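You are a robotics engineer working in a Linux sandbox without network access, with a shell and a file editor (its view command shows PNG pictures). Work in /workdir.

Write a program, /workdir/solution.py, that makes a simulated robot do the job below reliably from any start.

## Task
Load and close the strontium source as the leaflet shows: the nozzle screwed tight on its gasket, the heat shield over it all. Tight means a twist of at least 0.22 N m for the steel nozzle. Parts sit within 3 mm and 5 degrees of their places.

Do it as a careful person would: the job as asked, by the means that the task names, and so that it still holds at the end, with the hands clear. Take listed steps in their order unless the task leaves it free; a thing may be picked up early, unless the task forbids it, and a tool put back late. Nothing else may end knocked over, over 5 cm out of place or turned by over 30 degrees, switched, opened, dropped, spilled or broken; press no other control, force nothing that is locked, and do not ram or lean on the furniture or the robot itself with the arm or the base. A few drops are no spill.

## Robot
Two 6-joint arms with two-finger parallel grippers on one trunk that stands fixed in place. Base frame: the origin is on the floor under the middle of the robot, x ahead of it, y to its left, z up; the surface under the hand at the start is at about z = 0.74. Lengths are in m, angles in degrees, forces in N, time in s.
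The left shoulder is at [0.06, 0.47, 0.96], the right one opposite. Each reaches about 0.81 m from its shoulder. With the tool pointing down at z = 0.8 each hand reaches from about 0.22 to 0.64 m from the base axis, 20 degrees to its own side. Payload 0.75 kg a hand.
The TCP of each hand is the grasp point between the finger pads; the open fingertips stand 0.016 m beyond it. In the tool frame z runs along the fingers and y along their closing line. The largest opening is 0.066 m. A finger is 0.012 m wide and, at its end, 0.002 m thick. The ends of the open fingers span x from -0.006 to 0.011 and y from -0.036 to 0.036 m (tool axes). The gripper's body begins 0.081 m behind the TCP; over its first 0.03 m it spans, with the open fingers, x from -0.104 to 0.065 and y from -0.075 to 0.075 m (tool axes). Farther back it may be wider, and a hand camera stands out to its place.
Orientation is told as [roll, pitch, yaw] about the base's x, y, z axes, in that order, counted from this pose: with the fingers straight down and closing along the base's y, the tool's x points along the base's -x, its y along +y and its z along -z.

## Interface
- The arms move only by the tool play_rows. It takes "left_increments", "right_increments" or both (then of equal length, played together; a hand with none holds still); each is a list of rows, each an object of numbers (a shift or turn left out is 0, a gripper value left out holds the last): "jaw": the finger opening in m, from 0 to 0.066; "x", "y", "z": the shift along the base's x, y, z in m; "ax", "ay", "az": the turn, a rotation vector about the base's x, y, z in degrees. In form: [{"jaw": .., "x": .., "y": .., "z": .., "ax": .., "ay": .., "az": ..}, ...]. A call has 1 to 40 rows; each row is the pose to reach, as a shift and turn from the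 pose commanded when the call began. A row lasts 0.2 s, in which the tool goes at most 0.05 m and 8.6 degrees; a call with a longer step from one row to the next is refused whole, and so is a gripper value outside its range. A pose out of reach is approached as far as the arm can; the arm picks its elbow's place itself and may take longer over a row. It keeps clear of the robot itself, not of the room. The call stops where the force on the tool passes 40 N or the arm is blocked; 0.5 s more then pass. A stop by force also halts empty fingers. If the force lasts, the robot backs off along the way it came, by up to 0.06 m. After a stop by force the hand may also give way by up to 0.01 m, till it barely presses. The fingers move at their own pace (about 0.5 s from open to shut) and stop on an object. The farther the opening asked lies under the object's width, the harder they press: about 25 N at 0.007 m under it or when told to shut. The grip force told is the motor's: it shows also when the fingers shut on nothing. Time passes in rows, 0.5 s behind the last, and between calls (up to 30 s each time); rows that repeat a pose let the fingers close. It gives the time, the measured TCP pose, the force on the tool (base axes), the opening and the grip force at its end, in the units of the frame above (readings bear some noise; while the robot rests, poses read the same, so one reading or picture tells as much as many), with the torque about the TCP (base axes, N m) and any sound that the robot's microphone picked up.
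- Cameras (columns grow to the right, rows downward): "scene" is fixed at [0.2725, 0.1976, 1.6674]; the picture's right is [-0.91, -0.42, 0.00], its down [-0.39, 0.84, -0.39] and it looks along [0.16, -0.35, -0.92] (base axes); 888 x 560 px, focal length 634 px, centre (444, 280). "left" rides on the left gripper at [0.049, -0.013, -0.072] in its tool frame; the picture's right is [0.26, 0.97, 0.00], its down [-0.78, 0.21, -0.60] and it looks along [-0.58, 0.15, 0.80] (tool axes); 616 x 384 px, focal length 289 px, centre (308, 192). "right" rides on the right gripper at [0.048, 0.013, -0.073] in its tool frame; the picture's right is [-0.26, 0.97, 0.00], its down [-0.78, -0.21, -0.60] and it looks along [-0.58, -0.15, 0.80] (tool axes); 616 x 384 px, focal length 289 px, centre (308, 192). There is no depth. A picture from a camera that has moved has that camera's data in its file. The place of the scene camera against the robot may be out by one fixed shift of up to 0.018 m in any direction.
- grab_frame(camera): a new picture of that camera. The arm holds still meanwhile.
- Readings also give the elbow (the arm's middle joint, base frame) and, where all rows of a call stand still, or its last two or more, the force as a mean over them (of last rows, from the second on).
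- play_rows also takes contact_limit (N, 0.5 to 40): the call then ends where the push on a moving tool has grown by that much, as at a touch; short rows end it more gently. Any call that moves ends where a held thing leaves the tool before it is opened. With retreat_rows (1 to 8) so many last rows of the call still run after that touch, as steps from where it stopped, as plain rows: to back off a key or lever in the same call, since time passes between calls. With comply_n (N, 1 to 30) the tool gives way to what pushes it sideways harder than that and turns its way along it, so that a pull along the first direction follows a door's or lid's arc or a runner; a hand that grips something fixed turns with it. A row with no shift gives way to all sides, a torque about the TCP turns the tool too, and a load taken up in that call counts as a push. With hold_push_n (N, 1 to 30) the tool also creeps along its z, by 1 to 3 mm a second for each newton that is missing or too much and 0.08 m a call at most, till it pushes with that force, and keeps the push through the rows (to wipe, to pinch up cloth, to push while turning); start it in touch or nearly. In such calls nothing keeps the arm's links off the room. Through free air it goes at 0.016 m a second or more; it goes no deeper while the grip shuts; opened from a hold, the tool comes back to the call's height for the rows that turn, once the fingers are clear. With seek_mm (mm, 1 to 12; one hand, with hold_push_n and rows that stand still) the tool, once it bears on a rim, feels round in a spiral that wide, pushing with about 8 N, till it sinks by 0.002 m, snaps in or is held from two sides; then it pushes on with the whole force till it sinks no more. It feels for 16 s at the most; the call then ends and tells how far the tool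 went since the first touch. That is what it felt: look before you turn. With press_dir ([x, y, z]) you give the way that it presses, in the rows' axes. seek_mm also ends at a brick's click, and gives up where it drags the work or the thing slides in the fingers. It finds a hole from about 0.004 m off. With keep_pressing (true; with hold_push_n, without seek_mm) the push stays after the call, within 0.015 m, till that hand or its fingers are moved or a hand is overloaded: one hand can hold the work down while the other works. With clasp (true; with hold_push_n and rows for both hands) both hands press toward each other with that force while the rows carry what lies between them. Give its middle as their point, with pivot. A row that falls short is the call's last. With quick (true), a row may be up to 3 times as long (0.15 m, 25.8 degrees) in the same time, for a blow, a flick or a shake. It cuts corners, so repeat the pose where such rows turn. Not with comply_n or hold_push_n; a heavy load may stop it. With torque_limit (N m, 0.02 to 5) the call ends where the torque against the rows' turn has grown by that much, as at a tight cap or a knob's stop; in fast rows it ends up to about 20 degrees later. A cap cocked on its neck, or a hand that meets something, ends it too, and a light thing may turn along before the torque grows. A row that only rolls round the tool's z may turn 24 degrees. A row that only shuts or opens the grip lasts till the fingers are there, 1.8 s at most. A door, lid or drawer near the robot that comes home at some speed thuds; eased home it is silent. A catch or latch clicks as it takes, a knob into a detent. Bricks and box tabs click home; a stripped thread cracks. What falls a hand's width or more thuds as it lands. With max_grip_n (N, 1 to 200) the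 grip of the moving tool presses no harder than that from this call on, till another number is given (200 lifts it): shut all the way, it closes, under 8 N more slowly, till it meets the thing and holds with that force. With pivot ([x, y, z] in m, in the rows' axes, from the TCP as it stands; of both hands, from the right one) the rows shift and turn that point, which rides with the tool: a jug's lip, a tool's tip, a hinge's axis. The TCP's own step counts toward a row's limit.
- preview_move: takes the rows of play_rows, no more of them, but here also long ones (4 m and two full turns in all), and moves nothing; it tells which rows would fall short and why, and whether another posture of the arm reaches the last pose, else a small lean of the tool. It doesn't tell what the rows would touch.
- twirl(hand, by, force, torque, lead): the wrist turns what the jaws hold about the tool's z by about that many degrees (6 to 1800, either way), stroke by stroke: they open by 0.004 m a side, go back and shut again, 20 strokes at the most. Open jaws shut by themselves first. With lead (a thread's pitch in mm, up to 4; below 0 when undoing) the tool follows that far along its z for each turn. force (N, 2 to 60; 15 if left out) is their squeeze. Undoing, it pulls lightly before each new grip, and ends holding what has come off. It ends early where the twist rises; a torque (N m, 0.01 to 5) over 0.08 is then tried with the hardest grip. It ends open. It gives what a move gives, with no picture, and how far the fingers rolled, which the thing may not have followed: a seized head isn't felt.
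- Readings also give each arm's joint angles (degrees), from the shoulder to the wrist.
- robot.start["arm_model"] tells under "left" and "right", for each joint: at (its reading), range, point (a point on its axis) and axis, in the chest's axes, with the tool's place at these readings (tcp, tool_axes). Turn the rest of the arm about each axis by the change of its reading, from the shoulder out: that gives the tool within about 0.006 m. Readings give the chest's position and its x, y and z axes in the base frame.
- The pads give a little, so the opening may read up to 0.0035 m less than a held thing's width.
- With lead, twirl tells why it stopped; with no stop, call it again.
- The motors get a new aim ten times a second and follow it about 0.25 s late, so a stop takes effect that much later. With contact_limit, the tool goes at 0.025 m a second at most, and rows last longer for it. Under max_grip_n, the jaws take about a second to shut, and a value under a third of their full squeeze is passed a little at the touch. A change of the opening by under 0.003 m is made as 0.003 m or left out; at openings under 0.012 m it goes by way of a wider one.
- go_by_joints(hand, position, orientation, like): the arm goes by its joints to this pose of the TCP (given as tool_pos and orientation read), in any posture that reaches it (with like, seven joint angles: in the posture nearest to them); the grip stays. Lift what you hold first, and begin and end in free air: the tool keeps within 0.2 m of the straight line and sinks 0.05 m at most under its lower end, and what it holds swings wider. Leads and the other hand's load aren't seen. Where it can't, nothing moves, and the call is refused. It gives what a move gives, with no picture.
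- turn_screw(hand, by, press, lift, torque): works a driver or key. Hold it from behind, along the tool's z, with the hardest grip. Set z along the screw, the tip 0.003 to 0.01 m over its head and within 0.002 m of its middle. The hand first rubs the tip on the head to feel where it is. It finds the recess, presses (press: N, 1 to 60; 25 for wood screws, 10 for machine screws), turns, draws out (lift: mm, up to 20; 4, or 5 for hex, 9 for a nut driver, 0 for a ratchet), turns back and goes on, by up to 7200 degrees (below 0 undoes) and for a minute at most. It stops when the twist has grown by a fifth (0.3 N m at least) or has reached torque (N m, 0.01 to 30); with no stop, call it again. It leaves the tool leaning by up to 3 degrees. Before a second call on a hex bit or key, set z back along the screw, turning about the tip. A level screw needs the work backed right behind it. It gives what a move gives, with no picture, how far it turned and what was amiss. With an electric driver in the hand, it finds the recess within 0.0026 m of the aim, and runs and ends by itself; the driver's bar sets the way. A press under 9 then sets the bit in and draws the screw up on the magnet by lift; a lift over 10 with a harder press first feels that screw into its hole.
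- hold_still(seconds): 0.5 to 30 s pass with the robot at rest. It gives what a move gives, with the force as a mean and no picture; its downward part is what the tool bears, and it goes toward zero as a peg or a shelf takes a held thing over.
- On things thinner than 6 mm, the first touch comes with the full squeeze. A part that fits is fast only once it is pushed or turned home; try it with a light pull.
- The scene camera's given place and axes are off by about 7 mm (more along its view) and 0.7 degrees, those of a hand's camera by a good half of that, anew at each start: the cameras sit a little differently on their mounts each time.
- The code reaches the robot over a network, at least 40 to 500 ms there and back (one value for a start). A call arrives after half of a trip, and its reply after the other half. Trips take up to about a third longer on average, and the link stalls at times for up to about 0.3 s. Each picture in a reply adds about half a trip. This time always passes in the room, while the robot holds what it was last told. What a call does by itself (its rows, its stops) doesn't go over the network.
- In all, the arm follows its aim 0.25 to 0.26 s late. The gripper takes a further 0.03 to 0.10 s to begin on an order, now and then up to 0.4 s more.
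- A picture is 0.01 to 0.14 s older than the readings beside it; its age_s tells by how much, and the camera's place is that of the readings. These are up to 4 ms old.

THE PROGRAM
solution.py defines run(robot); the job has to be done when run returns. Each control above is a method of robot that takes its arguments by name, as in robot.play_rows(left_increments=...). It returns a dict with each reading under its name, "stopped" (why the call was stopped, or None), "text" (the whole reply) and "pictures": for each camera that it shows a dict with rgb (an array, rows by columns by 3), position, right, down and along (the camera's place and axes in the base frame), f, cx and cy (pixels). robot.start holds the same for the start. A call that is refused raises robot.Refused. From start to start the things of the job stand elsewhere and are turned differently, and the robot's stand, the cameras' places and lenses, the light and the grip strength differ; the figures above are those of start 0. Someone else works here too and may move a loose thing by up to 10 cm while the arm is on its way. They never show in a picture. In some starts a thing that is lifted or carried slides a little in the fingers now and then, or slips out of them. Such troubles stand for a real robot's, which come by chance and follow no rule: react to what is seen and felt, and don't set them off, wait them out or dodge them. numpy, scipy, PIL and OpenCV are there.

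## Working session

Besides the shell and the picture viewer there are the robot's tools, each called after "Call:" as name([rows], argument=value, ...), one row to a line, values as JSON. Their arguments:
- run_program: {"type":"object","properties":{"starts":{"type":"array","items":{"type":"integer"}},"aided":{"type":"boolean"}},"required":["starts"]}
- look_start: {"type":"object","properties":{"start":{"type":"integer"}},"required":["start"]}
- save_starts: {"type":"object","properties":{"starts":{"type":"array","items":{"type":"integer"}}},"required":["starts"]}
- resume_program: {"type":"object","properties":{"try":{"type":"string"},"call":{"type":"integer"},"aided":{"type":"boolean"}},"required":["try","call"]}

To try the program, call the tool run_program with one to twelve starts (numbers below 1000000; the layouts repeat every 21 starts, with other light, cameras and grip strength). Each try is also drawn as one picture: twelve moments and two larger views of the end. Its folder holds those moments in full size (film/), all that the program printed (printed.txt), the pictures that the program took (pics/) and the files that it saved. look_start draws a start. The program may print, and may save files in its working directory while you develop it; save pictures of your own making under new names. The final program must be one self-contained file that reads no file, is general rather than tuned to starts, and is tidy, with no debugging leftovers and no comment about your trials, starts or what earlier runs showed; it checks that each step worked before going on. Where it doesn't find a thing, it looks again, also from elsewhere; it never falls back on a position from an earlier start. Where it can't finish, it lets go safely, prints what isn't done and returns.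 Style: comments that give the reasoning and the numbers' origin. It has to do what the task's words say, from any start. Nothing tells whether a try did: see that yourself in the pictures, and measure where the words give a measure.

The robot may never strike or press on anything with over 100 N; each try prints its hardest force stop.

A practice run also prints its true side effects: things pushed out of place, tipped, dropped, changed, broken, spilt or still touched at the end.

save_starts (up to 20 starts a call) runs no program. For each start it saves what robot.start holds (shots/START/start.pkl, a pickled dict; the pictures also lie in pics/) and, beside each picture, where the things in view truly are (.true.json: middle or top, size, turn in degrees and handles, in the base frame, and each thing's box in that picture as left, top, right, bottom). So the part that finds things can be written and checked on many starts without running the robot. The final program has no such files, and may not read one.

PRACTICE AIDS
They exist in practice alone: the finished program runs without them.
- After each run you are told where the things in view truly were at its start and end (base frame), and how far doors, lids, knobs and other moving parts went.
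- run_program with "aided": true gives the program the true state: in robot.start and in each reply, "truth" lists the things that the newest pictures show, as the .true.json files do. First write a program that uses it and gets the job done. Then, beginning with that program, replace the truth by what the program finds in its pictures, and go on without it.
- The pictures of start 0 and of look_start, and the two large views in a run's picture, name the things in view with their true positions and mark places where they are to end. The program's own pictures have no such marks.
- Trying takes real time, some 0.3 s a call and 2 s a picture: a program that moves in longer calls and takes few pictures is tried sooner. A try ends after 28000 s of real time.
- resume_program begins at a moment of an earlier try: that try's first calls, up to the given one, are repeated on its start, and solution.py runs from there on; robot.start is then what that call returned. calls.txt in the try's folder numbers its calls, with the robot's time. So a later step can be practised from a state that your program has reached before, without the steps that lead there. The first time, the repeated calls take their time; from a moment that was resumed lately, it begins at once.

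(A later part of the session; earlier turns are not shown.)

```bash
cd /workdir; grep -v "route\|over .* off\|anchor" runs/029_start142/log.txt | sed -n '/== crucible/,$p' | cut -c1-170 | head -150
```

```text
[39] == crucible
[40]    survey shield [559. -98. 740.] tilt 0 score 0.65
[40]    survey gasket [ 470. -128.  758.] tilt 0 score 0.95
[40]    survey first heater [366. 174. 740.] tilt 0 score 0.62
[40]    survey second heater [606. 185. 740.] tilt 0 score 0.61
[40]    block 0.61 [0.5147 0.2585 0.74  ]
[40]    survey slug [526. 203. 744.] tilt 0 score 0.43
[40]    survey crucible [579. 131. 740.] tilt 0 score 0.88
[40]    survey nozzle [318.  -0. 757.] tilt 90 score 0.50
[40]    plan crucible left 23
[40]       visit left dist 0.168 lean 25 [-22.  57.  42. -25.  77.  75.]
[42]    sight crucible score 0.71 share 0.90 [ 3.2  1.2 -0.3]
[42]      truth c [0.576, 0.141, 0.764] z [0.74, 0.787] tilt 0 yaw 131.0 minus fit [-6.6  9.1  0.6]
[42]    mouth [0. 0. 1.]
[42]    plan crucible left 23
[44]    sight crucible score 0.79 share 0.88 [-1.5 -0.1 -0.1]
[44]      both score 0.66 share 0.71 [582.6 131.1 738.4]
[44]      truth c [0.576, 0.141, 0.764] z [0.74, 0.787] tilt 0 yaw 131.0 minus fit [-6.5  9.9  2. ]
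[46]    at grasp [ 0.2 -3.6 -0.1] [-0.2 -0.2 -0.1]
[47]    at grasp [-0.7 -3.4 -0.2] [-0.2 -0.2 -0.1]
[48]    at grasp [ 0.6 -2.9  0.1] [ 0.2  0.1 -0.7]
[49]    gripped 0.0172 13.0
[51] PICKED believed tilt 0
[53] DROP crucible 0.5962547179872697 [0.4815 0.0581 0.8527]
[54] TROUBLE staged drop of the crucible
[58]       visit left dist 0.163 lean 45 [-56.  25. 100.  59.  37. -90.]
[59]       visit right dist 0.164 lean 54 [ 39.  39.  81.  72.  37. -98.]
[62]    inspect score 0.21 share 0.35 [-0.4 -0.2  0.6] tilt 0.7
[62]      truth c [0.628, 0.157, 0.749] z [0.737, 0.762] tilt 90 yaw -54.0 minus fit [148.7 100.1 -68.5]
[62]    inspect score 0.24 share 0.37 [-0.2 -0.5 34.1] tilt 1.8
[62]      truth c [0.628, 0.157, 0.749] z [0.737, 0.762] tilt 90 yaw -54.0 minus fit [ 147.9  100.3 -102. ]
[65]    survey second heater [ 453. -248.  740.] tilt 0 score 0.00
[65]    survey crucible [632. 144. 740.] tilt 0 score 0.71
[65]    plan crucible left 30
[65]       visit left dist 0.218 lean 45 [-50.  64.  33.  45.  85. -95.]
[67]    sight crucible score 0.81 share 0.93 [-17.1 -11.3   8.2]
[67]      truth c [0.628, 0.157, 0.749] z [0.737, 0.762] tilt 90 yaw -54.0 minus fit [-6.2 10.6  0.8]
[67]    mouth [ 0.8196  0.5729 -0.0008]
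[67]    plan crucible left 90
[69]    sight crucible score 0.68 share 1.00 [37.2 27.2  1.4]
[69]      both score 0.70 share 0.76 [614.4 132.8 747.6]
[69]      truth c [0.628, 0.157, 0.749] z [0.737, 0.762] tilt 90 yaw -54.0 minus fit [-5.8 10.7  1.4]
[71]    at grasp [ 0.2 -0.  -0.8] [ 0.1  0.2 -0.1]
[72]    gripped 0.0168 12.4
[74] PICKED believed tilt 91
[74] DROP crucible 0 [0.6069 0.1348 0.783 ]
[75] TROUBLE staged drop of the crucible
[80]       visit left dist 0.163 lean 25 [-37.  33.  75. -19.  56.  43.]
[81]       visit right dist 0.188 lean 45 [ 59.  31.  86. -39.  25.  52.]
[84]    inspect score 0.12 share 0.27 [ 1.   0.9 -0.9] tilt 2.3
[84]      truth c [0.622, 0.157, 0.749] z [0.736, 0.762] tilt 90 yaw -54.0 minus fit [142.   99.7 -66.9]
[84]    inspect score 0.17 share 0.30 [ 0.1 -0.1 17.3] tilt 1.2
[84]      truth c [0.622, 0.157, 0.749] z [0.736, 0.762] tilt 90 yaw -54.0 minus fit [142.3  99.5 -85.2]
[87]    survey second heater [597. 214. 740.] tilt 0 score 0.26
[87]    survey crucible [607. 135. 749.] tilt 90 score 0.71
[87]    plan crucible left -135
[87]       visit left dist 0.168 lean 15 [-29.  59.  37.   1.  72.  -7.]
[89]    sight crucible score 0.83 share 0.90 [ 1.9 -2.9 -0.4]
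[89]      truth c [0.622, 0.157, 0.749] z [0.736, 0.762] tilt 90 yaw -54.0 minus fit [-6.6 11.1  0.4]
[90]       visit right dist 0.270 lean 50 [ 63.  63.  38. -45.  47.  64.]
[92]    sight crucible score 0.81 share 0.86 [ 2.4  2.3 -0.7]
[92]      both score 0.67 share 0.61 [610.1 132.8 747.6]
[92]      truth c [0.622, 0.157, 0.749] z [0.736, 0.762] tilt 90 yaw -54.0 minus fit [-7.6 10.8  1.5]
[92]    mouth [ 0.8236  0.5672 -0.0022]
[92]    in the way second heater
[92]    plan second heater left 23
[92]       visit left dist 0.162 lean 5 [-24.  55.  40.   2.  84. -26.]
[94]    sight second heater score 0.26 share 0.24 [1.8 9.9 0.2]
[97]    survey second heater [ 459. -248.  740.] tilt 0 score 0.22
[97]    plan crucible left 98
[97]       visit left dist 0.168 lean 25 [-20.  60.  39. -22.  70.  58.]
[99]    sight crucible score 0.74 share 0.96 [38.6 26.2  0.5]
[99]      truth c [0.622, 0.157, 0.749] z [0.736, 0.762] tilt 90 yaw -54.0 minus fit [-7.2 11.5  1. ]
[100]       visit right dist 0.270 lean 50 [ 63.  63.  38. -45.  47.  64.]
[102]    sight crucible score 0.80 share 0.86 [-37.  -24.6  -0. ]
[102]      both score 0.66 share 0.72 [609.1 133.1 749.5]
[102]      truth c [0.622, 0.157, 0.749] z [0.736, 0.762] tilt 90 yaw -54.0 minus fit [-6.6 10.5 -0.4]
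[102]    mouth [ 0.8241  0.5665 -0.0029]
[102]    plan crucible left 90
[105]    sight crucible score 0.76 share 0.90 [37.9 26.3 -0.5]
[105]      both score 0.67 share 0.75 [608.8 133.5 749.9]
[105]      truth c [0.622, 0.157, 0.749] z [0.736, 0.762] tilt 90 yaw -54.0 minus fit [-6.3 10.1 -0.8]
[107]    at grasp [-0.   0.3 -0.7] [ 0.2  0.1 -0.2]
[108]    gripped 0.0156 14.9
[110] PICKED believed tilt 89
[111]       visit right dist 0.189 lean 50 [ 72.  55.  46. -51.  72.  88.]
[114]    held score 0.59 share 0.73 n 146 moved [0.02 0.61 7.94] [-0.5  1.1 -0.4] force [ 2.5 -1.5  2.8]
[114]      truth c [0.47, 0.058, 0.871] z [0.848, 0.895] tilt 1 yaw -90.0 minus fit [-6.4  8.6 -0.3]
[115]       visit right dist 0.189 lean 50 [ 72.  55.  46. -51.  72.  88.]
[118]    held score 0.52 share 0.64 n 156 moved [ 0.01 -0.07 -0.26] [-0.5  0.2  0.1] force [ 7.3 -4.5 -6.7]
[118]      truth c [0.474, 0.067, 0.875] z [0.852, 0.899] tilt 0 yaw -90.0 minus fit [-5.6  8.1 -0.3]
[121]    held score 0.51 share 0.66 n 154 moved [1.   0.4  6.73] [-1.1 -2.7  0.3] force [-9.   4.2  4.5]
[121]      truth c [0.474, 0.066, 0.86] z [0.837, 0.884] tilt 0 yaw -90.0 minus fit [-6.5 13.5  0.5]
[124]    held score 0.48 share 0.59 n 155 moved [-0.05  0.43 -0.45] [-1.1  0.6  0.6] force [-2.8  2.1  3.1]
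[124]      truth c [0.474, 0.07, 0.862] z [0.838, 0.886] tilt 2 yaw -90.0 minus fit [-6.2 13.5  1.2]
[155] STOP ['stopped in row 1 (left hand): the held thing left the tool; the commanded pose is now the measured one']
[155] TROUBLE the left arm did not finish a move: stopped in row 1 (left hand): the held thing left the tool; the commanded pose is now the measured one
[161]       visit left dist 0.163 lean 25 [-52.  35.  71.  23.  64. -65.]
[162]       visit right dist 0.214 lean 45 [ 34.  42.  64.  47.  60. -84.]
[165]    inspect score 0.17 share 0.30 [ 0.1  0.7 -0.8] tilt 1.8
[165]      truth c [0.546, -0.042, 0.749] z [0.737, 0.761] tilt 90 yaw -56.0 minus fit [ 66.4 -99.1 -67.1]
[165]    inspect score 0.13 share 0.21 [-0.   0.3  3. ] tilt 1.1
[165]      truth c [0.546, -0.042, 0.749] z [0.737, 0.761] tilt 90 yaw -56.0 minus fit [ 66.7 -99.1 -70.9]
[168]    survey crucible [530. -61. 749.] tilt 90 score 0.49
[168]       visit right dist 0.243 lean 15 [ 40.  43.  54.   3.  67. -12.]
[170]    sight crucible score 0.62 share 0.85 [-1.2 -3.6 -0.7]
[170]      truth c [0.546, -0.042, 0.749] z [0.737, 0.761] tilt 90 yaw -56.0 minus fit [-2.2  9.9  0.7]
[170]       visit right dist 0.220 lean 50 [  27.   32.  104.   91.   28. -118.]
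[172]    sight crucible score 0.62 share 0.88 [-1.   1.3 -0.1]
[172]      both score 0.52 share 0.70 [527.5 -65.6 749.4]
[172]      truth c [0.546, -0.042, 0.749] z [0.737, 0.761] tilt 90 yaw -56.0 minus fit [-1.2 10.6 -0.4]
[173]       visit left dist 0.195 lean 50 [-64.  66.  38.  52.  68. -90.]
[175]    sight crucible score 0.68 share 0.83 [-0.1  1.8 -1.1]
[175]      both score 0.54 share 0.70 [527.7 -63.8 748.1]
[175]      truth c [0.546, -0.042, 0.749] z [0.737, 0.761] tilt 90 yaw -56.0 minus fit [-1.6  9.   1. ]
[175]    mouth [ 0.8411  0.5409 -0.0056]
[175]    in the way shield
[175]    plan shield right 23
[175]       visit right dist 0.251 lean 15 [ 34.  36.  59.   6.  71. -24.]
[177]    sight shield score 0.69 share 0.86 [-0.8 -3.3 -1.1]
[177]      truth c [0.558, -0.091, 0.797] z [0.74, 0.855] tilt 0 yaw -7.0 minus fit [-0.9 10.   0.6]
[177]    plan shield right 23
[180]    sight shield score 0.75 share 0.87 [ 0.6  0.7 -0.1]
[180]      both score 0.70 share 0.82 [ 558.9 -101.   738.8]
[180]      truth c [0.558, -0.091, 0.797] z [0.74, 0.855] tilt 0 yaw -7.0 minus fit [-1.1  9.6  0.7]
[182]    at grasp [-0.1 -2.3 -0.7] [ 0.3 -0.5 -0. ]
[183]    gripped 0.0273 32.9
[185] PICKED believed tilt 1
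[185]    put down [ 0.341  -0.1579  0.74  ] tilt 0
[193]    survey shield [ 343. -154.  740.] tilt 0 score 0.75
[193]    plan crucible right 128
[193]       visit right dist 0.168 lean 25 [  53.   65.   29.  -25.   79. -103.]
[196]    sight crucible score 0.77 share 0.97 [39.6 31.4  1.4]
[196]      truth c [0.543, -0.038, 0.749] z [0.739, 0.759] tilt 90 yaw 124.0 minus fit [-4.6  7.6 -0.5]
[196]       visit right dist 0.170 lean 30 [ 33.  49.  61.  28.  51. -62.]
[198]    sight crucible score 0.76 share 0.93 [-42.1 -28.5  -0.6]
[198]      both score 0.70 share 0.77 [528.2 -58.6 748.6]
[198]      truth c [0.543, -0.038, 0.749] z [0.739, 0.759] tilt 90 yaw 124.0 minus fit [-4.9  7.5  0.4]
[199]       visit left dist 0.195 lean 50 [-63.  64.  43.  53.  66. -92.]
[201]    sight crucible score 0.71 share 0.78 [-3.4 -0.9  0.3]
[201]      both score 0.64 share 0.66 [528.2 -58.4 748.3]
[201]      truth c [0.543, -0.038, 0.749] z [0.739, 0.759] tilt 90 yaw 124.0 minus fit [-4.9  7.4  0.8]
[201]    mouth [ 0.8335  0.5525 -0.0012]
[201]    plan crucible right 128
[204]    sight crucible score 0.74 share 0.87 [-2.1 -0.7  0.8]
[204]      both score 0.64 share 0.66 [527.8 -58.7 748.1]
[204]      truth c [0.543, -0.038, 0.749] z [0.739, 0.759] tilt 90 yaw 124.0 minus fit [-4.5  7.6  0.9]
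[206]    at grasp [ 1.1 -0.4 -0.3] [-0.1  0.2  0. ]
[207]    gripped 0.0172 12.0
[209] PICKED believed tilt 91
```

```bash
cd /workdir; ls; wc -l src/*.py; cat build.sh; ls runs | tail -12; free -m
```

```text
__pycache__
build.sh
clean.py
dev.py
fake.py
lib0.py
mkres.py
pics
runs
shots
solution.py
src
start0
tmp
     9 src/0_head.py
   171 src/a_geom.py
   226 src/b_arm.py
   384 src/c_vision.py
    52 src/d_calib.py
   453 src/e_parts.py
   253 src/f_room.py
   185 src/g_plan.py
   598 src/h_job.py
    42 src/hook.py
    29 src/z_cru.py
    31 src/z_drop.py
    54 src/z_exp1.py
    35 src/z_exp2.py
    34 src/z_exp3.py
    32 src/z_exp4.py
    26 src/z_exp5.py
    26 src/z_exp6.py
    31 src/z_exp7.py
    13 src/z_main.py
    44 src/z_res.py
  2728 total
#!/bin/sh
cd /workdir; cat src/[a-y]_*.py src/$1.py src/hook.py > solution.py; python3 -c "import ast;ast.parse(open('solution.py').read())"
028_start128
028_start129
028_start130
028_start131
029_start131
029_start140
029_start141
029_start142
029_start143
029_start144
029_start145
029_start146
               total        used        free      shared  buff/cache   available
Mem:            3984         389        3515          13         330        3595
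Swap:              0           0           0
```

```bash
cd /workdir; cat src/h_job.py
```

```text
# --------------------------------------------------------------------- job

# Views of the source for each arm's calibration: swing from the line to its shoulder, lean and sideways tilt
# (degrees), distance (m) and finger opening (m). They differ enough to tell the joints' offsets apart.
CALIBRATION_VIEWS = [(0, 10, 0, 0.24, OPEN), (35, 15, 6, 0.2, 0.04), (-35, 15, -6, 0.2, OPEN),
                     (-15, 35, 6, 0.18, 0.04), (20, 30, -6, 0.16, OPEN), (0, 5, 0, 0.16, OPEN)]
# Where a part is aimed, beside the measured mouth of its seat, at the first try and at the later ones.
SEARCH = np.array([(0, 0, 0), (0, 0, 0), (0.6, 0, 0), (-0.3, 0.5, 0), (-0.3, -0.5, 0)]) * MM
# The nozzle's lower end over the body's top when it stands loose on its thread, and when it is screwed home.
NOZZLE_LOOSE, NOZZLE_HOME = 10.8 * MM, 6.5 * MM
# The task asks for 0.22 N m. The reading is good to about 0.05 N m, so half as much again is aimed at;
# if the fingers slip before that, the lower figure will do.
TWIST_WANTED, TWIST_ENOUGH = 0.34, 0.27


class Job:
    def __init__(self, robot):
        self.robot = robot
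        self.arms = [Arm(robot, name) for name in SIDE]
        self.parts = make_parts()
        *self.heaters, self.crucible, self.slug, self.gasket, self.nozzle, self.shield = self.parts
        self.room = Room(self.arms, self.parts)
        self.scene_error = np.zeros(3)           # from where the scene camera puts things to where they are
        self.scene = None                        # the scene camera's latest view
        self.anchors = {}                        # for each arm, its last posture at the source and its error there
        self.seated = []
        self.twists = []                         # all readings of the twist on the nozzle
        self.tight = False

    # ---- finding things

    def overviews(self):
        """Pictures of the whole mat: three by the scene camera, then some by each hand from high up."""
        for _ in range(3):
            self.room.park(*self.arms)
            self.scene = View(self.robot.grab_frame(camera="scene")["pictures"]["scene"]).moved(frame(self.scene_error))
            yield self.scene
        for arm in self.arms:
            for lookout in LOOKOUTS[arm.name]:
                self.room.park(*self.arms)
                arm.glide(PARKED[arm.name], lookout)
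                view = arm.look()
                arm.glide(PARKED[arm.name], arm.home)
                yield view

    def begin(self):
        """Find source, leaflet and parts, and calibrate the arms."""
        room = self.room
        for arm in self.arms:
            arm.home = home_for(arm, np.array(self.robot.start["pictures"]["scene"]["position"]))
            arm.glide(PARKED[arm.name], arm.home)    # the hands start high over the table, and this leads up and back
        # In plain view the source scores 0.4 to 0.7, half hidden about 0.3, and other things under 0.2.
        found = []
        for view in self.overviews():
            found.append((*source_from_above(view), view))
            LOG('source', found[-1][1][:3, 3], 'score %.2f' % found[-1][0])
            if found[-1][0] > 0.35:
                break
        score, room.source, view = max(found, key=lambda match: match[0])
        if score < 0.2:
            raise Trouble("the source is not to be seen")
        from_above = room.source[:3, 3]
        room.leaflet = find_leaflet(self.scene, room.source)[1]
        self.survey(self.scene)
        self.calibrate()
        if not view.arm:
            self.scene_error = (room.source[:3, 3] - from_above) * [1, 1, 0]
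        room.leaflet = shifted(room.leaflet, self.scene_error)
        for part in self.parts:
            part.pose = None
        LOG('scene error', self.scene_error / MM)

    def search(self, view, part):
        """Matches (score, pose), best first, of a loose part anywhere on this job's mat."""
        room, centre = self.room, np.r_[self.room.source[:2, 3], TABLE]
        view, others = room.screened(view, part), [one for one in self.parts if one is not part and one.pose is not None]

        def allowed(places):
            return room.on_mat(places, -0.04) & (norm((places - centre)[:, :2]) > FLANGE_RADIUS) \
                & view.shows(places) & ~room.behind_leaflet(places, view.eye)

        matches, whole = [], view
        if part.handled and not view.arm:        # unless it is where it was, the picture has changed where it is
            view = view.since(*part.handled)
        if part is self.slug:
            # In its block it is hard to tell from above, so the block is looked for. That scores over 0.6 in
            # plain view; less will do only until a close look has shown where it is.
            score, block = find_block(whole, part, centre, 0.45, allowed)
            LOG('   block %.2f' % score, block is not None and block[:3, 3])
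            if score > (0.6 if part.handled else 0.4 if view.arm else 0.15):
                room.block, matches = block, [(score, block @ frame(SLUG_HOLE))]
                room.stands[part] = [[*carry(block, [x, 0, 0])[:2], 24 * MM, TABLE + BLOCK[2]] for x in np.linspace(-60, 60, 6) * MM]
            if part.handled:
                matches = [best_match(view, part, [room.block @ frame(SLUG_HOLE)], 0.008, view.grain(1.2))]
        matches += [(score, pose) for height, lying in part.rests if height != SLUG_HOLE[2]
                    for score, pose in find_part(view, part, centre + height * UP, 0.45, lying, allowed) if room.bears(part, pose)
                    and all(norm(part.middle(pose) - one.middle(one.pose)) > 0.9 * (part.radius + one.radius) for one in others)]
        return sorted(matches, key=lambda match: -match[0])

    def survey(self, view):
        """Bring the loose parts' places up to date from an overview, beginning with those easiest to tell."""
        grain = view.grain(1.0)
        loose = [part for part in (self.shield, self.gasket, *self.heaters, self.slug, self.crucible, self.nozzle)
                 if part not in self.seated]
        for part in loose:
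            if part.pose is not None and not view.arm and best_match(view, part, [part.pose], 0.01, grain)[0] < 0.6 * part.score:
                part.pose = None
        for part in (part for part in loose if part.pose is None):
            matches = [pose for score, pose in self.search(view, part) if score > 0.15
                       and all(norm(part.middle(pose) - place) > 0.02 for place in part.not_at)]
            if matches:
                self.note(part, matches[0])
                part.score = best_match(view, part, [part.pose], 0.01, grain)[0]
                LOG('   survey', part.name, (part.pose[:3, 3] / MM).round(), 'tilt %d score %.2f' % (tilt_of(part.pose) / DEG, part.score))

    def note(self, part, pose):
        part.pose = pose
        if part is self.gasket and not part.handled:
            PEG.pose = frame([*pose[:2, 3], TABLE])
            self.room.stands[part] = PEG.posts()

    def calibrate(self):
        room = self.room
        calibration = Calibration(self.arms, room.source)
        for arm in self.arms:
            good, located = 0, False
            for swing, lean, tilt, distance, jaw in CALIBRATION_VIEWS * 2:
                target = room.source[:3, 3]
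                try:
                    if not room.visit(arm, target, outward(arm, target) + swing * DEG, lean * DEG, distance, tilt * DEG, jaw):
                        continue
                    views = [arm.look()]
                    if not located:
                        for opening in (0.04, 0.014):
                            arm.set_jaw(opening)
                            views.append(arm.look())
                        arm.mount = find_mount(views)
                except Trouble as trouble:
                    print(trouble)
                    continue
                for view in views:
                    view.refresh()
                    fingers = fit_fingers(view)
                    LOG(arm.name, 'fingers %.2f' % fingers.share, (gap(view.tool, fingers.pose)[:3] / MM).round(2))
                    if fingers.share > 0.6:
                        located = True
                        calibration.add(view, fingers, fingers=True)
                        calibration.solve()
                view = views[0]
                view.refresh()
                fit = fit_shape([view], source_shape, calibration.source, [5 * MM] * 3 + [2 * DEG] * 3, (8, 6, 4, 3, 2, 2))
                if fit.share < 0.7:
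                    fit = first_source_fit(view, calibration.source)
                if fit.share < 0.6 and not good:     # an overview by an uncalibrated hand can be off by a hand's width
                    fit = first_source_fit(view, source_from_above(view)[1])
                LOG(arm.name, 'source %.2f' % fit.share, (gap(calibration.source, fit.pose) / ([MM] * 3 + [DEG] * 3)).round(2))
                if fit.share > 0.6:
                    good += 1
                    calibration.add(view, fit)
                    calibration.solve()
                    room.source = calibration.source
                if good >= len(CALIBRATION_VIEWS) and located:
                    break
            if good < 4 or not located:
                raise Trouble("the %s camera cannot be calibrated on the source" % arm.name)
            room.park(arm)
        LOG('cal', room.source[:3, 3], [(arm.zero / DEG).round(2) for arm in self.arms])

    def anchored(self, view, part, needed=False):
        """A hand camera's view for measuring a part at the source, which it is lined up with.

        What is left after the calibration is mostly under a millimetre, but up to 4 mm in unusual postures.
        """
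        source, arm = self.room.source, view.arm
        joints, motion = self.anchors.get(arm, (np.inf, None))
        kept = np.abs(view.joints - joints).max() < 0.3 * DEG
        motion = motion if kept else np.eye(4)
        bare = self.room.screened(view.moved(motion), None)
        for scale, reaches, enough in ((1, (4, 3, 2, 2), 0.68), (4, (8, 6, 4, 3, 2, 2), 0.5)):
            spread = spread_about(source, frame(view.eye), np.repeat([0.7 * MM, 0.25 * DEG], 3) * scale)
            fit = fit_shape([bare], source_shape, source, spread, reaches)
            LOG('      anchor', view.arm.name, 'kept' * int(kept), 'share %.2f n %d' % (fit.share, fit.count), (gap(source, fit.pose) / ([MM] * 3 + [DEG] * 3)).round(2))
            if fit.share > enough and fit.share * fit.count > 27:
                motion, kept = source @ invert(fit.pose) @ motion, True
                self.anchors[arm] = (view.joints, motion)
                break
        if needed and not kept:
            raise Trouble("the %s camera cannot make out the source" % arm.name)
        return self.room.screened(view.moved(motion), part)

    # ---- taking a part

    def sight(self, arm, part, views, reach):
        """Look at a resting part once more and fit it in all these views. Tells whether it is there."""
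        views.append(self.room.screened(arm.look(), part))
        score, fit = fit_resting(views[-1:], self.room, part, part.middle(part.pose), reach)
        KEEP('sight', views[-1], (part.name, fit.pose))
        LOG('   sight', part.name, 'score %.2f share %.2f' % (score, fit.share), (gap(part.pose, fit.pose)[:3] / MM).round(1))
        if norm(part.middle(fit.pose) - part.middle(part.pose)) > 6 * MM:
            del views[:-1]                       # it has been moved since the earlier views
        if len(views) > 1 and score > 0.3:       # glare may spoil one view, so their joint score counts too
            joint, fit = fit_resting(views, self.room, part, part.middle(fit.pose), 4 * MM)
            score = max(score, joint)
            LOG('     both score %.2f share %.2f' % (joint, fit.share), (fit.place / MM).round(1))
        if score < part.least_score:
            return False
        LOG('     truth', TRUE(part, fit.pose, self.room.source))
        self.note(part, part.right_way(views[-1], fit.pose))
        return True

    def find_mouth(self, views):
        """Look at the crucible's ends, the easiest first, until one shows which is open. Tells whether one did."""
        room, part, middle = self.room, self.crucible, self.crucible.middle(self.crucible.pose)
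        ways = [(arm, bearing(end * part.pose[:3, 2])) for arm in self.arms for end in (-1, 1)]
        for arm, azimuth in sorted(ways, key=lambda way: abs(wrap(way[1] - outward(way[0], middle)))):
            if part.mouth is None:
                room.park(room.other(arm))
                if room.visit(arm, middle, azimuth, 40 * DEG, 0.17):
                    self.sight(arm, part, views, 0.02)
        LOG('   mouth', part.mouth)
        return part.mouth is not None

    def approach(self, part, seat):
        """Look at a part from the side, and then along the way in. Gives (part, arm, tool pose, hold) for
        taking it, or for taking another part that is in the way; None if either is not there."""
        room, views, middle = self.room, [], part.middle(part.pose)
        grasp = plan_grasp(room, part, seat)
        arm = grasp[0] if grasp else min(self.arms, key=lambda arm: norm(middle - SHOULDER[arm.name]))
        facing = bearing(np.cross(grasp[1][:3, 1], UP)) if grasp else 0
        azimuth = min(facing + np.array([-115, -65, 65, 115]) * DEG, key=lambda azimuth: abs(wrap(azimuth - outward(arm, middle))))
        # From this far all of it is in the picture.
        distance = max(0.15 + 2 * part.radius, 2.5 * part.length * (tilt_of(part.pose) > 45 * DEG))
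        if part is self.crucible and len(part.rests) > 1:
            part.mouth = None
        if not (room.visit(arm, middle, azimuth, 15 * DEG, distance) and self.sight(arm, part, views, max(0.03, part.radius))
                and (part is not self.crucible or self.find_mouth(views))):
            return part.dismiss()
        # Slug and gasket stay on their stands, which are not to be moved.
        others = [one for one in self.parts if one.pose is not None and one not in (part, self.slug, self.gasket, *self.seated)]
        other = seat and in_the_way(room, part, seat, others)
        if other:
            LOG('   in the way', other.name)
            return self.approach(other, None)
        for _ in range(3):
            before, grasp = part.pose, plan_grasp(room, part, seat)
            if not grasp:
                print("no hand can take the %s where it seems to be" % part.name)
                return part.dismiss()
            arm, tool, hold = grasp
            room.park(room.other(arm))
            room.travel(arm, backed(tool), jaw=OPEN)
            if not self.sight(arm, part, views, 0.02):
                part.pose = None
                return None
            if norm(part.middle(before) - part.middle(part.pose)) < 5 * MM and before[:3, 2] @ part.pose[:3, 2] > 0.98:
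                # The same grasp on the part as it was last measured.
                swing = turn(np.cross(before[:3, 2], part.pose[:3, 2]))
< truncated lines 260-334 >
...ther hand's camera to where it sees the seat from the side, clear of the tool's way."""
        observer, target = self.room.other(arm), seat.at(seat.gate)
        straight, facing = outward(observer, target), bearing(np.cross(tool[:3, 1], UP))
        swing = min(wrap(facing + np.array([-90, 90]) * DEG - straight), key=abs)
        self.room.visit(observer, target, straight + np.clip(swing, -25 * DEG, 25 * DEG), 40 * DEG,
                        0.15 + 1.5 * arm.part.radius, coming=[tool, backed(tool)])

    def present(self, arm, seat):
        """Hold the part over its seat and measure it there. Gives the height at which it is to be let go."""
        for _ in range(3):
            planned = arm.hold
            tool = plan_seating(self.room, arm, arm.part, planned, seat)[1]
            if tool is None:
                break
            release = (tool @ planned)[2, 3]
            self.room.travel(arm, shifted(tool, (seat.clear + 0.025 - release) * UP))
            self.observe(arm, seat, tool)
            self.measure(arm)
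            if alike(arm.hold, planned):
                return release
        raise Trouble("the %s cannot be seated as it is held" % arm.part.name)

    def insert(self, arm, seat):
        def upright(height):
            """The tool's pose that holds the part upright over its seat."""
            return frame(seat.at(height), righted(arm.pose @ arm.hold)[:3, :3]) @ invert(arm.hold)

        release, planned = self.present(arm, seat), arm.hold
        arm.move([upright(seat.clear + 0.015), upright(seat.gate + 8 * MM)], 3 * MM, rest=2)
        for search in SEARCH:
            pose = self.measure(arm)
            if not alike(arm.hold, planned):
                raise Trouble("the %s has shifted in the fingers" % arm.part.name)
            if tilt_of(pose) > 1.5 * DEG or norm(pose[:3, 3] - seat.at(seat.gate + 7 * MM)) > 4 * MM:
                arm.move([upright(seat.gate + 14 * MM), upright(seat.gate + 8 * MM)], 2 * MM, rest=2)
                self.measure(arm)
            arm.thread(arm.hold[:3, 3], seat.at(seat.gate) + search, 3.5 * MM)
            pose = self.measure(arm)
            off, depth = norm(pose[:2, 3] - seat.place[:2]), seat.gate - pose[2, 3]
            LOG('   off', ((pose[:2, 3] - seat.place[:2]) / MM).round(2), 'depth %.1f tilt %.1f' % (depth / MM, tilt_of(pose) / DEG))
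            # A part that has caught on the rim swings in the fingers, so its middle may sink all the same.
            if depth > 2 * MM and off < 5 * MM and tilt_of(pose) < 12 * DEG:
                break
            arm.move([shifted(arm.pose, (depth + 9 * MM) * UP)], 3 * MM, free=False)
        else:
            raise Trouble("the %s does not go in" % arm.part.name)
        for height in np.linspace(pose[2, 3], release, int(max(pose[2, 3] - release + 0.011, 0) / 0.012) + 1)[1:]:
            arm.move([upright(height)], 2.5 * MM, free=False, rest=2)
            LOG('   down', (((arm.pose @ arm.hold)[:3, 3] - seat.at(height)) / MM).round(1), 'left %.1f' % ((height - seat.place[2]) / MM), arm.force)
            if (arm.pose @ arm.hold)[2, 3] > height + 8 * MM:
                break                            # the hand wedges it in the bore; let go, it slides home
        self.let_go(arm)

    def let_go(self, arm):
        part = arm.part
        arm.relax()
        part.pose, arm.part = arm.pose @ arm.hold, None
        arm.set_jaw(part.width(arm.hold) + LEAVING_ROOM)
        arm.move([backed(arm.pose)], 0.006, free=False)

    def put_down(self, arm):
        """Put the held part on the mat, to take it afresh."""
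        self.room.park(self.room.other(arm))
        due = [part for part in self.parts if part not in self.seated][:1]
        tool = plan_resting(self.room, arm, {part: self.seat_of(part) for part in [arm.part] + due
                                             if part is arm.part or part.pose is not None})
        LOG('   put down', (tool @ arm.hold)[:3, 3], 'tilt %d' % (tilt_of(tool @ arm.hold) / DEG))
        self.room.travel(arm, shifted(tool, BACK_OFF * UP))
        arm.move([shifted(tool, 0.012 * UP)], 0.006)
        with suppress(Trouble):                  # a stop here only means that the part has met the mat early
            arm.move([shifted(tool, -1 * MM * UP)], 0.003, free=False, rest=2)
        part = arm.part
        self.let_go(arm)
        self.room.park(arm)
        part.pose = None                         # it may topple or roll, so it is looked for anew

    def inspect(self, part, seat):
        """The pose of a part that sits or sticks in its seat, seen by both hands' cameras; None if it is not there."""
        target = seat.at(max(seat.gate, seat.place[2] + part.length / 2))
        for arm in filter(parked, self.arms):
            self.room.visit(arm, target, outward(arm, target), 35 * DEG, 0.15 + 1.5 * part.radius)
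        views = [self.anchored(arm.look(), part) for arm in self.arms]
        for view in views:
            KEEP('seated', view, (part.name, seat.pose))
        for low, high in ((-0.5 * MM, 1.5 * MM), (3 * MM, seat.gate - seat.place[2] + 3 * MM)):
            score, fit = fit_seated(views, part, seat, low, high)
            LOG('   inspect score %.2f share %.2f' % (score, fit.share), ((fit.place - seat.place) / MM).round(1), 'tilt %.1f' % (tilt_of(fit.pose) / DEG))
            LOG('     truth', TRUE(part, fit.pose, self.room.source))
            if score > 0.35:                     # a part gets 0.49 or more, an empty seat 0.26 at the most
                return fit.pose
        return None

    def seat_of(self, part):
        """The depths were measured on seated parts."""
        source = self.room.source
        top, neck = source[2, 3], source[2, 3] + NECK_HEIGHT
        clear = max([neck] + [one.pose[2, 3] + one.length for one in self.seated if one is not part])
        if part in self.heaters:
            return Seat(frame(carry(source, HOLES[self.heaters.index(part)] - 32 * MM * UP)), top, clear)
        crucible = top - 20 * MM
        rim = crucible + self.crucible.length
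        height, gate = {self.crucible: (crucible, neck), self.slug: (crucible + 3.5 * MM, rim), self.gasket: (neck, rim),
                        self.nozzle: (top + NOZZLE_LOOSE, neck + self.gasket.length), self.shield: (top - BODY_HEIGHT, top)}[part]
        return Seat(frame([*source[:2, 3], height]), gate, clear)

    def raise_load(self, arm, seat):
        """Draw a held part straight up, if it is in its seat or low over it."""
        place = (arm.pose @ arm.hold)[:3, 3]
        if norm(place[:2] - seat.place[:2]) < 0.02 and place[2] < seat.clear + 0.01:
            arm.move([shifted(arm.pose, (seat.clear + 0.02 - place[2]) * UP)], 0.004, free=False)

    def take_out(self, part, seat):
        """Take up a part that sticks in its seat."""
        grasp = plan_grasp(self.room, part, seat)
        if not grasp:
            raise Trouble("no hand can take the %s out" % part.name)
        arm, tool, _ = grasp
        self.room.park(self.room.other(arm))
        self.room.travel(arm, backed(tool))
        self.pick_up(part, *grasp)
        self.raise_load(arm, seat)

    def recover(self, seat):
        """After a trouble: find out whether the part is still held, get clear and park the empty hands."""
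        for arm in self.arms:
            with suppress(Trouble):
                if arm.part:
                    arm.grip(arm.part.grip_force)
                    arm.part = arm.part if arm.grips(arm.part.width(arm.hold)) else None
                if arm.part:
                    self.raise_load(arm, seat)
                else:
                    arm.set_jaw(arm.jaw or arm.width + TAKING_ROOM)
                    if arm.pose[2, 3] < seat.clear + 0.02:
                        arm.move([backed(arm.pose)], 0.006, free=False)
                if arm.adrift or not arm.part:
                    self.room.park(arm)
        self.room.retries += 1

    def install(self, part, maybe_in=False):
        """Fetch a part, put it in and check it; after a trouble, go on from the state that things are in."""
        LOG('==', part.name)
        seat, misses, troubles = self.seat_of(part), 0, 0
        self.room.retries = 0
        for _ in range(24):
            KEEP('state', None, SNAP(self))
            arm = next((arm for arm in self.arms if arm.part), None)
            try:
                if arm is None and not maybe_in:
                    self.fetch(part, seat)
                elif arm is None:
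                    part.pose, maybe_in = self.inspect(part, seat), False
                    if part.pose is not None and abs(part.pose[2, 3] - seat.place[2]) < 2.8 * MM and tilt_of(part.pose) < 5 * DEG:
                        part.pose = seat.pose
                        return self.seated.append(part)
                    if part.pose is not None:
                        print("the %s is not home and is taken out again" % part.name)
                        self.take_out(part, seat)
                # A part that keeps missing its seat is taken afresh; not the gasket, which is hard to get off the mat.
                elif arm.part is part and (misses < 3 or part is self.gasket) \
                        and plan_seating(self.room, arm, part, arm.hold, seat)[1] is not None:
                    maybe_in, misses = True, misses + 1
                    self.insert(arm, seat)
                else:
                    maybe_in, misses = False, 0
                    self.put_down(arm)
            except Trouble as trouble:
                print(trouble)
                LOG('TROUBLE', trouble)
                maybe_in, troubles = bool(part.handled), troubles + 1
                self.recover(seat)
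                if troubles > 7:
                    break
        raise Trouble("the %s could not be put in" % part.name)

    # ---- tightening the nozzle

    def stroke(self, arm, start):
        """One turning stroke from the tool's start pose. Gives the highest twist that the nozzle has borne."""
        nozzle, axis = self.nozzle, self.nozzle.pose[:3, 3]
        facing, turned, peak = outward(arm, axis) + STROKE / 2, 0, 0
        if not near(arm.pose, start, 0.03, 20 * DEG):
            self.room.travel(arm, backed(start), jaw=nozzle.grip_width + TAKING_ROOM)
        for _ in range(2):
            if not near(arm.pose, start, 4 * MM, 4 * DEG):
                arm.move([start], 0.004, rest=2)
                arm.relax()
        arm.follow([swivelled(arm, axis, facing)], free=False)
        arm.grip(FULL_GRIP)
        LOG('   grip', arm.width, arm.squeeze, arm.force, (gap(start, arm.pose) / ([MM] * 3 + [DEG] * 3)).round(1), 'truth', TRUE(nozzle, nozzle.pose, None))
        if not arm.grips(nozzle.grip_width):
            raise Trouble("the fingers have missed the nozzle")
        arm.bear_down()                          # or the hand would lift a nozzle whose thread has not yet caught
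        twist = 0
        while turned < STROKE and peak < TWIST_WANTED:
            # On the gasket the twist grows by 0.04 N m a degree, so short steps follow its first rise.
            turned += (1.5 if twist > 0.1 else 7.5) * DEG
            arm.follow([swivelled(arm, axis, facing - turned)], free=False, rest=0)
            self.twists.append(-arm.torque @ arm.pose[:3, 2])
            # Most readings are those of the free-running thread: they tell the wrist's own friction.
            before, twist = twist, self.twists[-1] - np.clip(np.median(self.twists), 0.04, 0.12)
            peak = max(peak, (before + twist) / 2)
            LOG('        turned %.1f twist %.2f' % (turned / DEG, self.twists[-1]), arm.width, arm.force, (gap(start, arm.pose)[:3] / MM).round(1))
        LOG('   stroke %.0f peak %.2f base %.2f' % (turned / DEG, peak, np.median(self.twists)), 'truth', TRUE(nozzle, nozzle.pose, None))
        arm.relax()
        arm.set_jaw(nozzle.grip_width + TAKING_ROOM)
        arm.follow([swivelled(arm, axis, facing - angle) for angle in np.linspace(turned, 0, 8)], free=False)
        return peak

    def tighten(self):
        """Screw the nozzle down until it bears the twist at a fresh grip too, and is seen to be home."""
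        room, nozzle, seat = self.room, self.nozzle, self.seat_of(self.nozzle)
        home = Seat(frame(seat.at(room.source[2, 3] + NOZZLE_HOME)), seat.gate, seat.clear)
        room.park(*self.arms)
        KEEP('state', None, SNAP(self))
        # At this height the pads lie well on the nozzle's flats, and the fingertips clear the heaters by 15 mm.
        arm, start = plan_turning(room, home.place + 26 * MM * UP)
        LOG('== tighten', arm.name, 'lean %.0f' % (180 - tilt_of(start) / DEG))
        peaks = [0, 0]
        # The thread takes about twelve strokes.
        for _ in range(24):
            try:
                peaks.append(self.stroke(arm, start))
                if min(peaks[-2:]) > TWIST_WANTED or min(peaks[-3:]) > TWIST_ENOUGH:
                    arm.move([backed(arm.pose)], 0.006, free=False)
                    pose = self.inspect(nozzle, home)
                    if pose is None or pose[2, 3] > home.place[2] + 1.5 * MM:
                        raise Trouble("the nozzle binds before it is home")
                    nozzle.pose, self.tight = home.pose, True
                    return
            except Trouble as trouble:
                print(trouble)
                LOG('TROUBLE', trouble)
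                empty = arm.width < nozzle.grip_width / 2
                self.recover(seat)
                if empty and self.inspect(nozzle, home) is None:
                    return print("the nozzle has come off")
                room.park(room.other(arm))
        raise Trouble("the nozzle could not be screwed tight")

    def seal(self):
        """Put on gasket and nozzle, and tighten. A nozzle that comes off may take the gasket with it."""
        for attempt in range(3):
            self.install(self.gasket, maybe_in=attempt > 0)
            self.install(self.nozzle)
            self.tighten()
            if self.tight:
                return
            for part in (self.gasket, self.nozzle):
                self.seated.remove(part)
                part.pose = None
        raise Trouble("the nozzle does not stay on")

    def leave(self):
        """Put down what is still held, get the hands clear, and tell what is not done."""
        for arm in sorted(self.arms, key=lambda arm: arm.part is None):
            for self.room.retries in range(6):
                with suppress(Trouble):
                    if arm.part:
                        self.raise_load(arm, self.seat_of(arm.part))
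                        self.put_down(arm)
                    self.room.park(arm)
        undone = ["the %s is not in" % part.name for part in self.parts if part not in self.seated]
        undone += [] if self.tight else ["the nozzle is not tight"]
        print("Not done: %s." % ", ".join(undone) if undone else "The source is loaded and closed.")
```

```bash
cd /workdir; sed -n 255,340p src/h_job.py
```

```text
                part.pose = None
                return None
            if norm(part.middle(before) - part.middle(part.pose)) < 5 * MM and before[:3, 2] @ part.pose[:3, 2] > 0.98:
                # The same grasp on the part as it was last measured.
                swing = turn(np.cross(before[:3, 2], part.pose[:3, 2]))
                return part, arm, frame(part.pose[:3, 3], swing) @ frame(-before[:3, 3]) @ tool, hold
        raise Trouble("the %s does not keep its place" % part.name)

    def pick_up(self, part, arm, tool, hold):
        """From the backed-off pose of a grasp, take the part and lift it."""
        opening = part.width(hold) + TAKING_ROOM
        balls = arm_balls(arm, arm.joints_for(tool), opening)
        # The fingertips get no deeper than the mat. Pressed on it they drag, but the flat gasket needs their touch.
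        sunk = max(TABLE - (balls[:, 2] - balls[:, 3]).min(), 0)
        tool, touch = shifted(tool, sunk * UP), min(sunk, 3 * MM) * (part is self.gasket)
        arm.move([backed(tool, 0.025)], 0.008, jaw=opening)
        for _ in range(3):
            arm.move([shifted(tool, -touch * UP)], 0.004, free=not sunk, rest=2)
            LOG('   at grasp', (tool[:3, :3].T @ gap(tool, arm.pose)[:3] / MM).round(1), (gap(tool, arm.pose)[3:] / DEG).round(1))
            if near(arm.pose, tool, 2.5 * MM, 2 * DEG):
                break
        part.handle(self.scene)
        if not near(arm.pose, tool, 5 * MM, 4 * DEG):
            part.pose = None
            raise Trouble("the fingers do not get round the %s" % part.name)
        arm.grip(part.grip_force)
        LOG('   gripped', arm.width, arm.squeeze)
        if not arm.grips(part.width(hold)):
            part.pose = None
            raise Trouble("the fingers have missed the %s" % part.name)
        arm.part, arm.hold, part.pose, gripped = part, hold, None, arm.width
        arm.move([shifted(arm.pose, 0.02 * UP)], 0.004, free=False, rest=0)
        # A sound grip keeps its width. A round part that is held short of its widest gets squeezed out.
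        if 1.5 * MM < gripped - arm.width < gripped / 4:
            arm.move([shifted(tool, 3 * MM * UP)], 0.006, free=False)
            self.let_go(arm)
            part.pose = None
            raise Trouble("the %s was slipping from the fingers" % part.name)
        arm.move([shifted(arm.pose, (BACK_OFF - 0.02) * UP)], 0.008)

    def fetch(self, part, seat):
        """Find a loose part and pick it up, or first another one that is in its way."""
        for view in self.overviews():
            self.survey(view)
            if part.pose is not None:
                grasp = self.approach(part, seat)
                if grasp:
                    return self.pick_up(*grasp)
                self.room.retries += 1
        if len(part.rests) > 1:
            part.unevenness = LEANING
        part.unsettle()
        raise Trouble("the %s is not to be found" % part.name)

    # ---- seating a part

    def measure(self, arm):
        """Where the held part is, seen by its own hand's camera and by the other hand's from the side."""
        part = arm.part
        if not arm.grips(part.grip_width):
            raise Trouble("the %s has left the fingers" % part.name)
        views = [self.anchored(self.room.other(arm).look(), part, needed=True), self.anchored(arm.look(), part)]
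        # A part seldom slides or swings far, so the fit of a wider search has to be clearly better.
        score, fit = fit_held(views, part, arm.hold, 2.5 * MM, 6 * DEG)
        for swing, wanted, margin in ((24 * DEG, 1, 0.03), (75 * DEG, 0.45, 0.08)):
            if score < wanted:
                wide = fit_held(views, part, arm.hold, 10 * MM, swing)
                score, fit = wide if wide[0] > score + margin else (score, fit)
        for view in views:
            KEEP('held', view, (part.name, fit.pose))
        LOG('   held score %.2f share %.2f n %d' % (score, fit.share, fit.count), 'moved', (arm.pose[:3, :3].T @ gap(arm.pose @ arm.hold, fit.pose)[:3] / MM).round(2),
            (arm.pose[:3, :3].T @ gap(arm.pose @ arm.hold, fit.pose)[3:] / DEG).round(1), 'force', arm.force)
        LOG('     truth', TRUE(part, fit.pose, self.room.source))
        if score < 0.33:
            raise Trouble("the %s cannot be made out in the fingers" % part.name)
        arm.hold = invert(arm.pose) @ fit.pose
        return fit.pose

    def observe(self, arm, seat, tool):
        """Bring the other hand's camera to where it sees the seat from the side, clear of the tool's way."""
        observer, target = self.room.other(arm), seat.at(seat.gate)
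        straight, facing = outward(observer, target), bearing(np.cross(tool[:3, 1], UP))
        swing = min(wrap(facing + np.array([-90, 90]) * DEG - straight), key=abs)
        self.room.visit(observer, target, straight + np.clip(swing, -25 * DEG, 25 * DEG), 40 * DEG,
                        0.15 + 1.5 * arm.part.radius, coming=[tool, backed(tool)])
```

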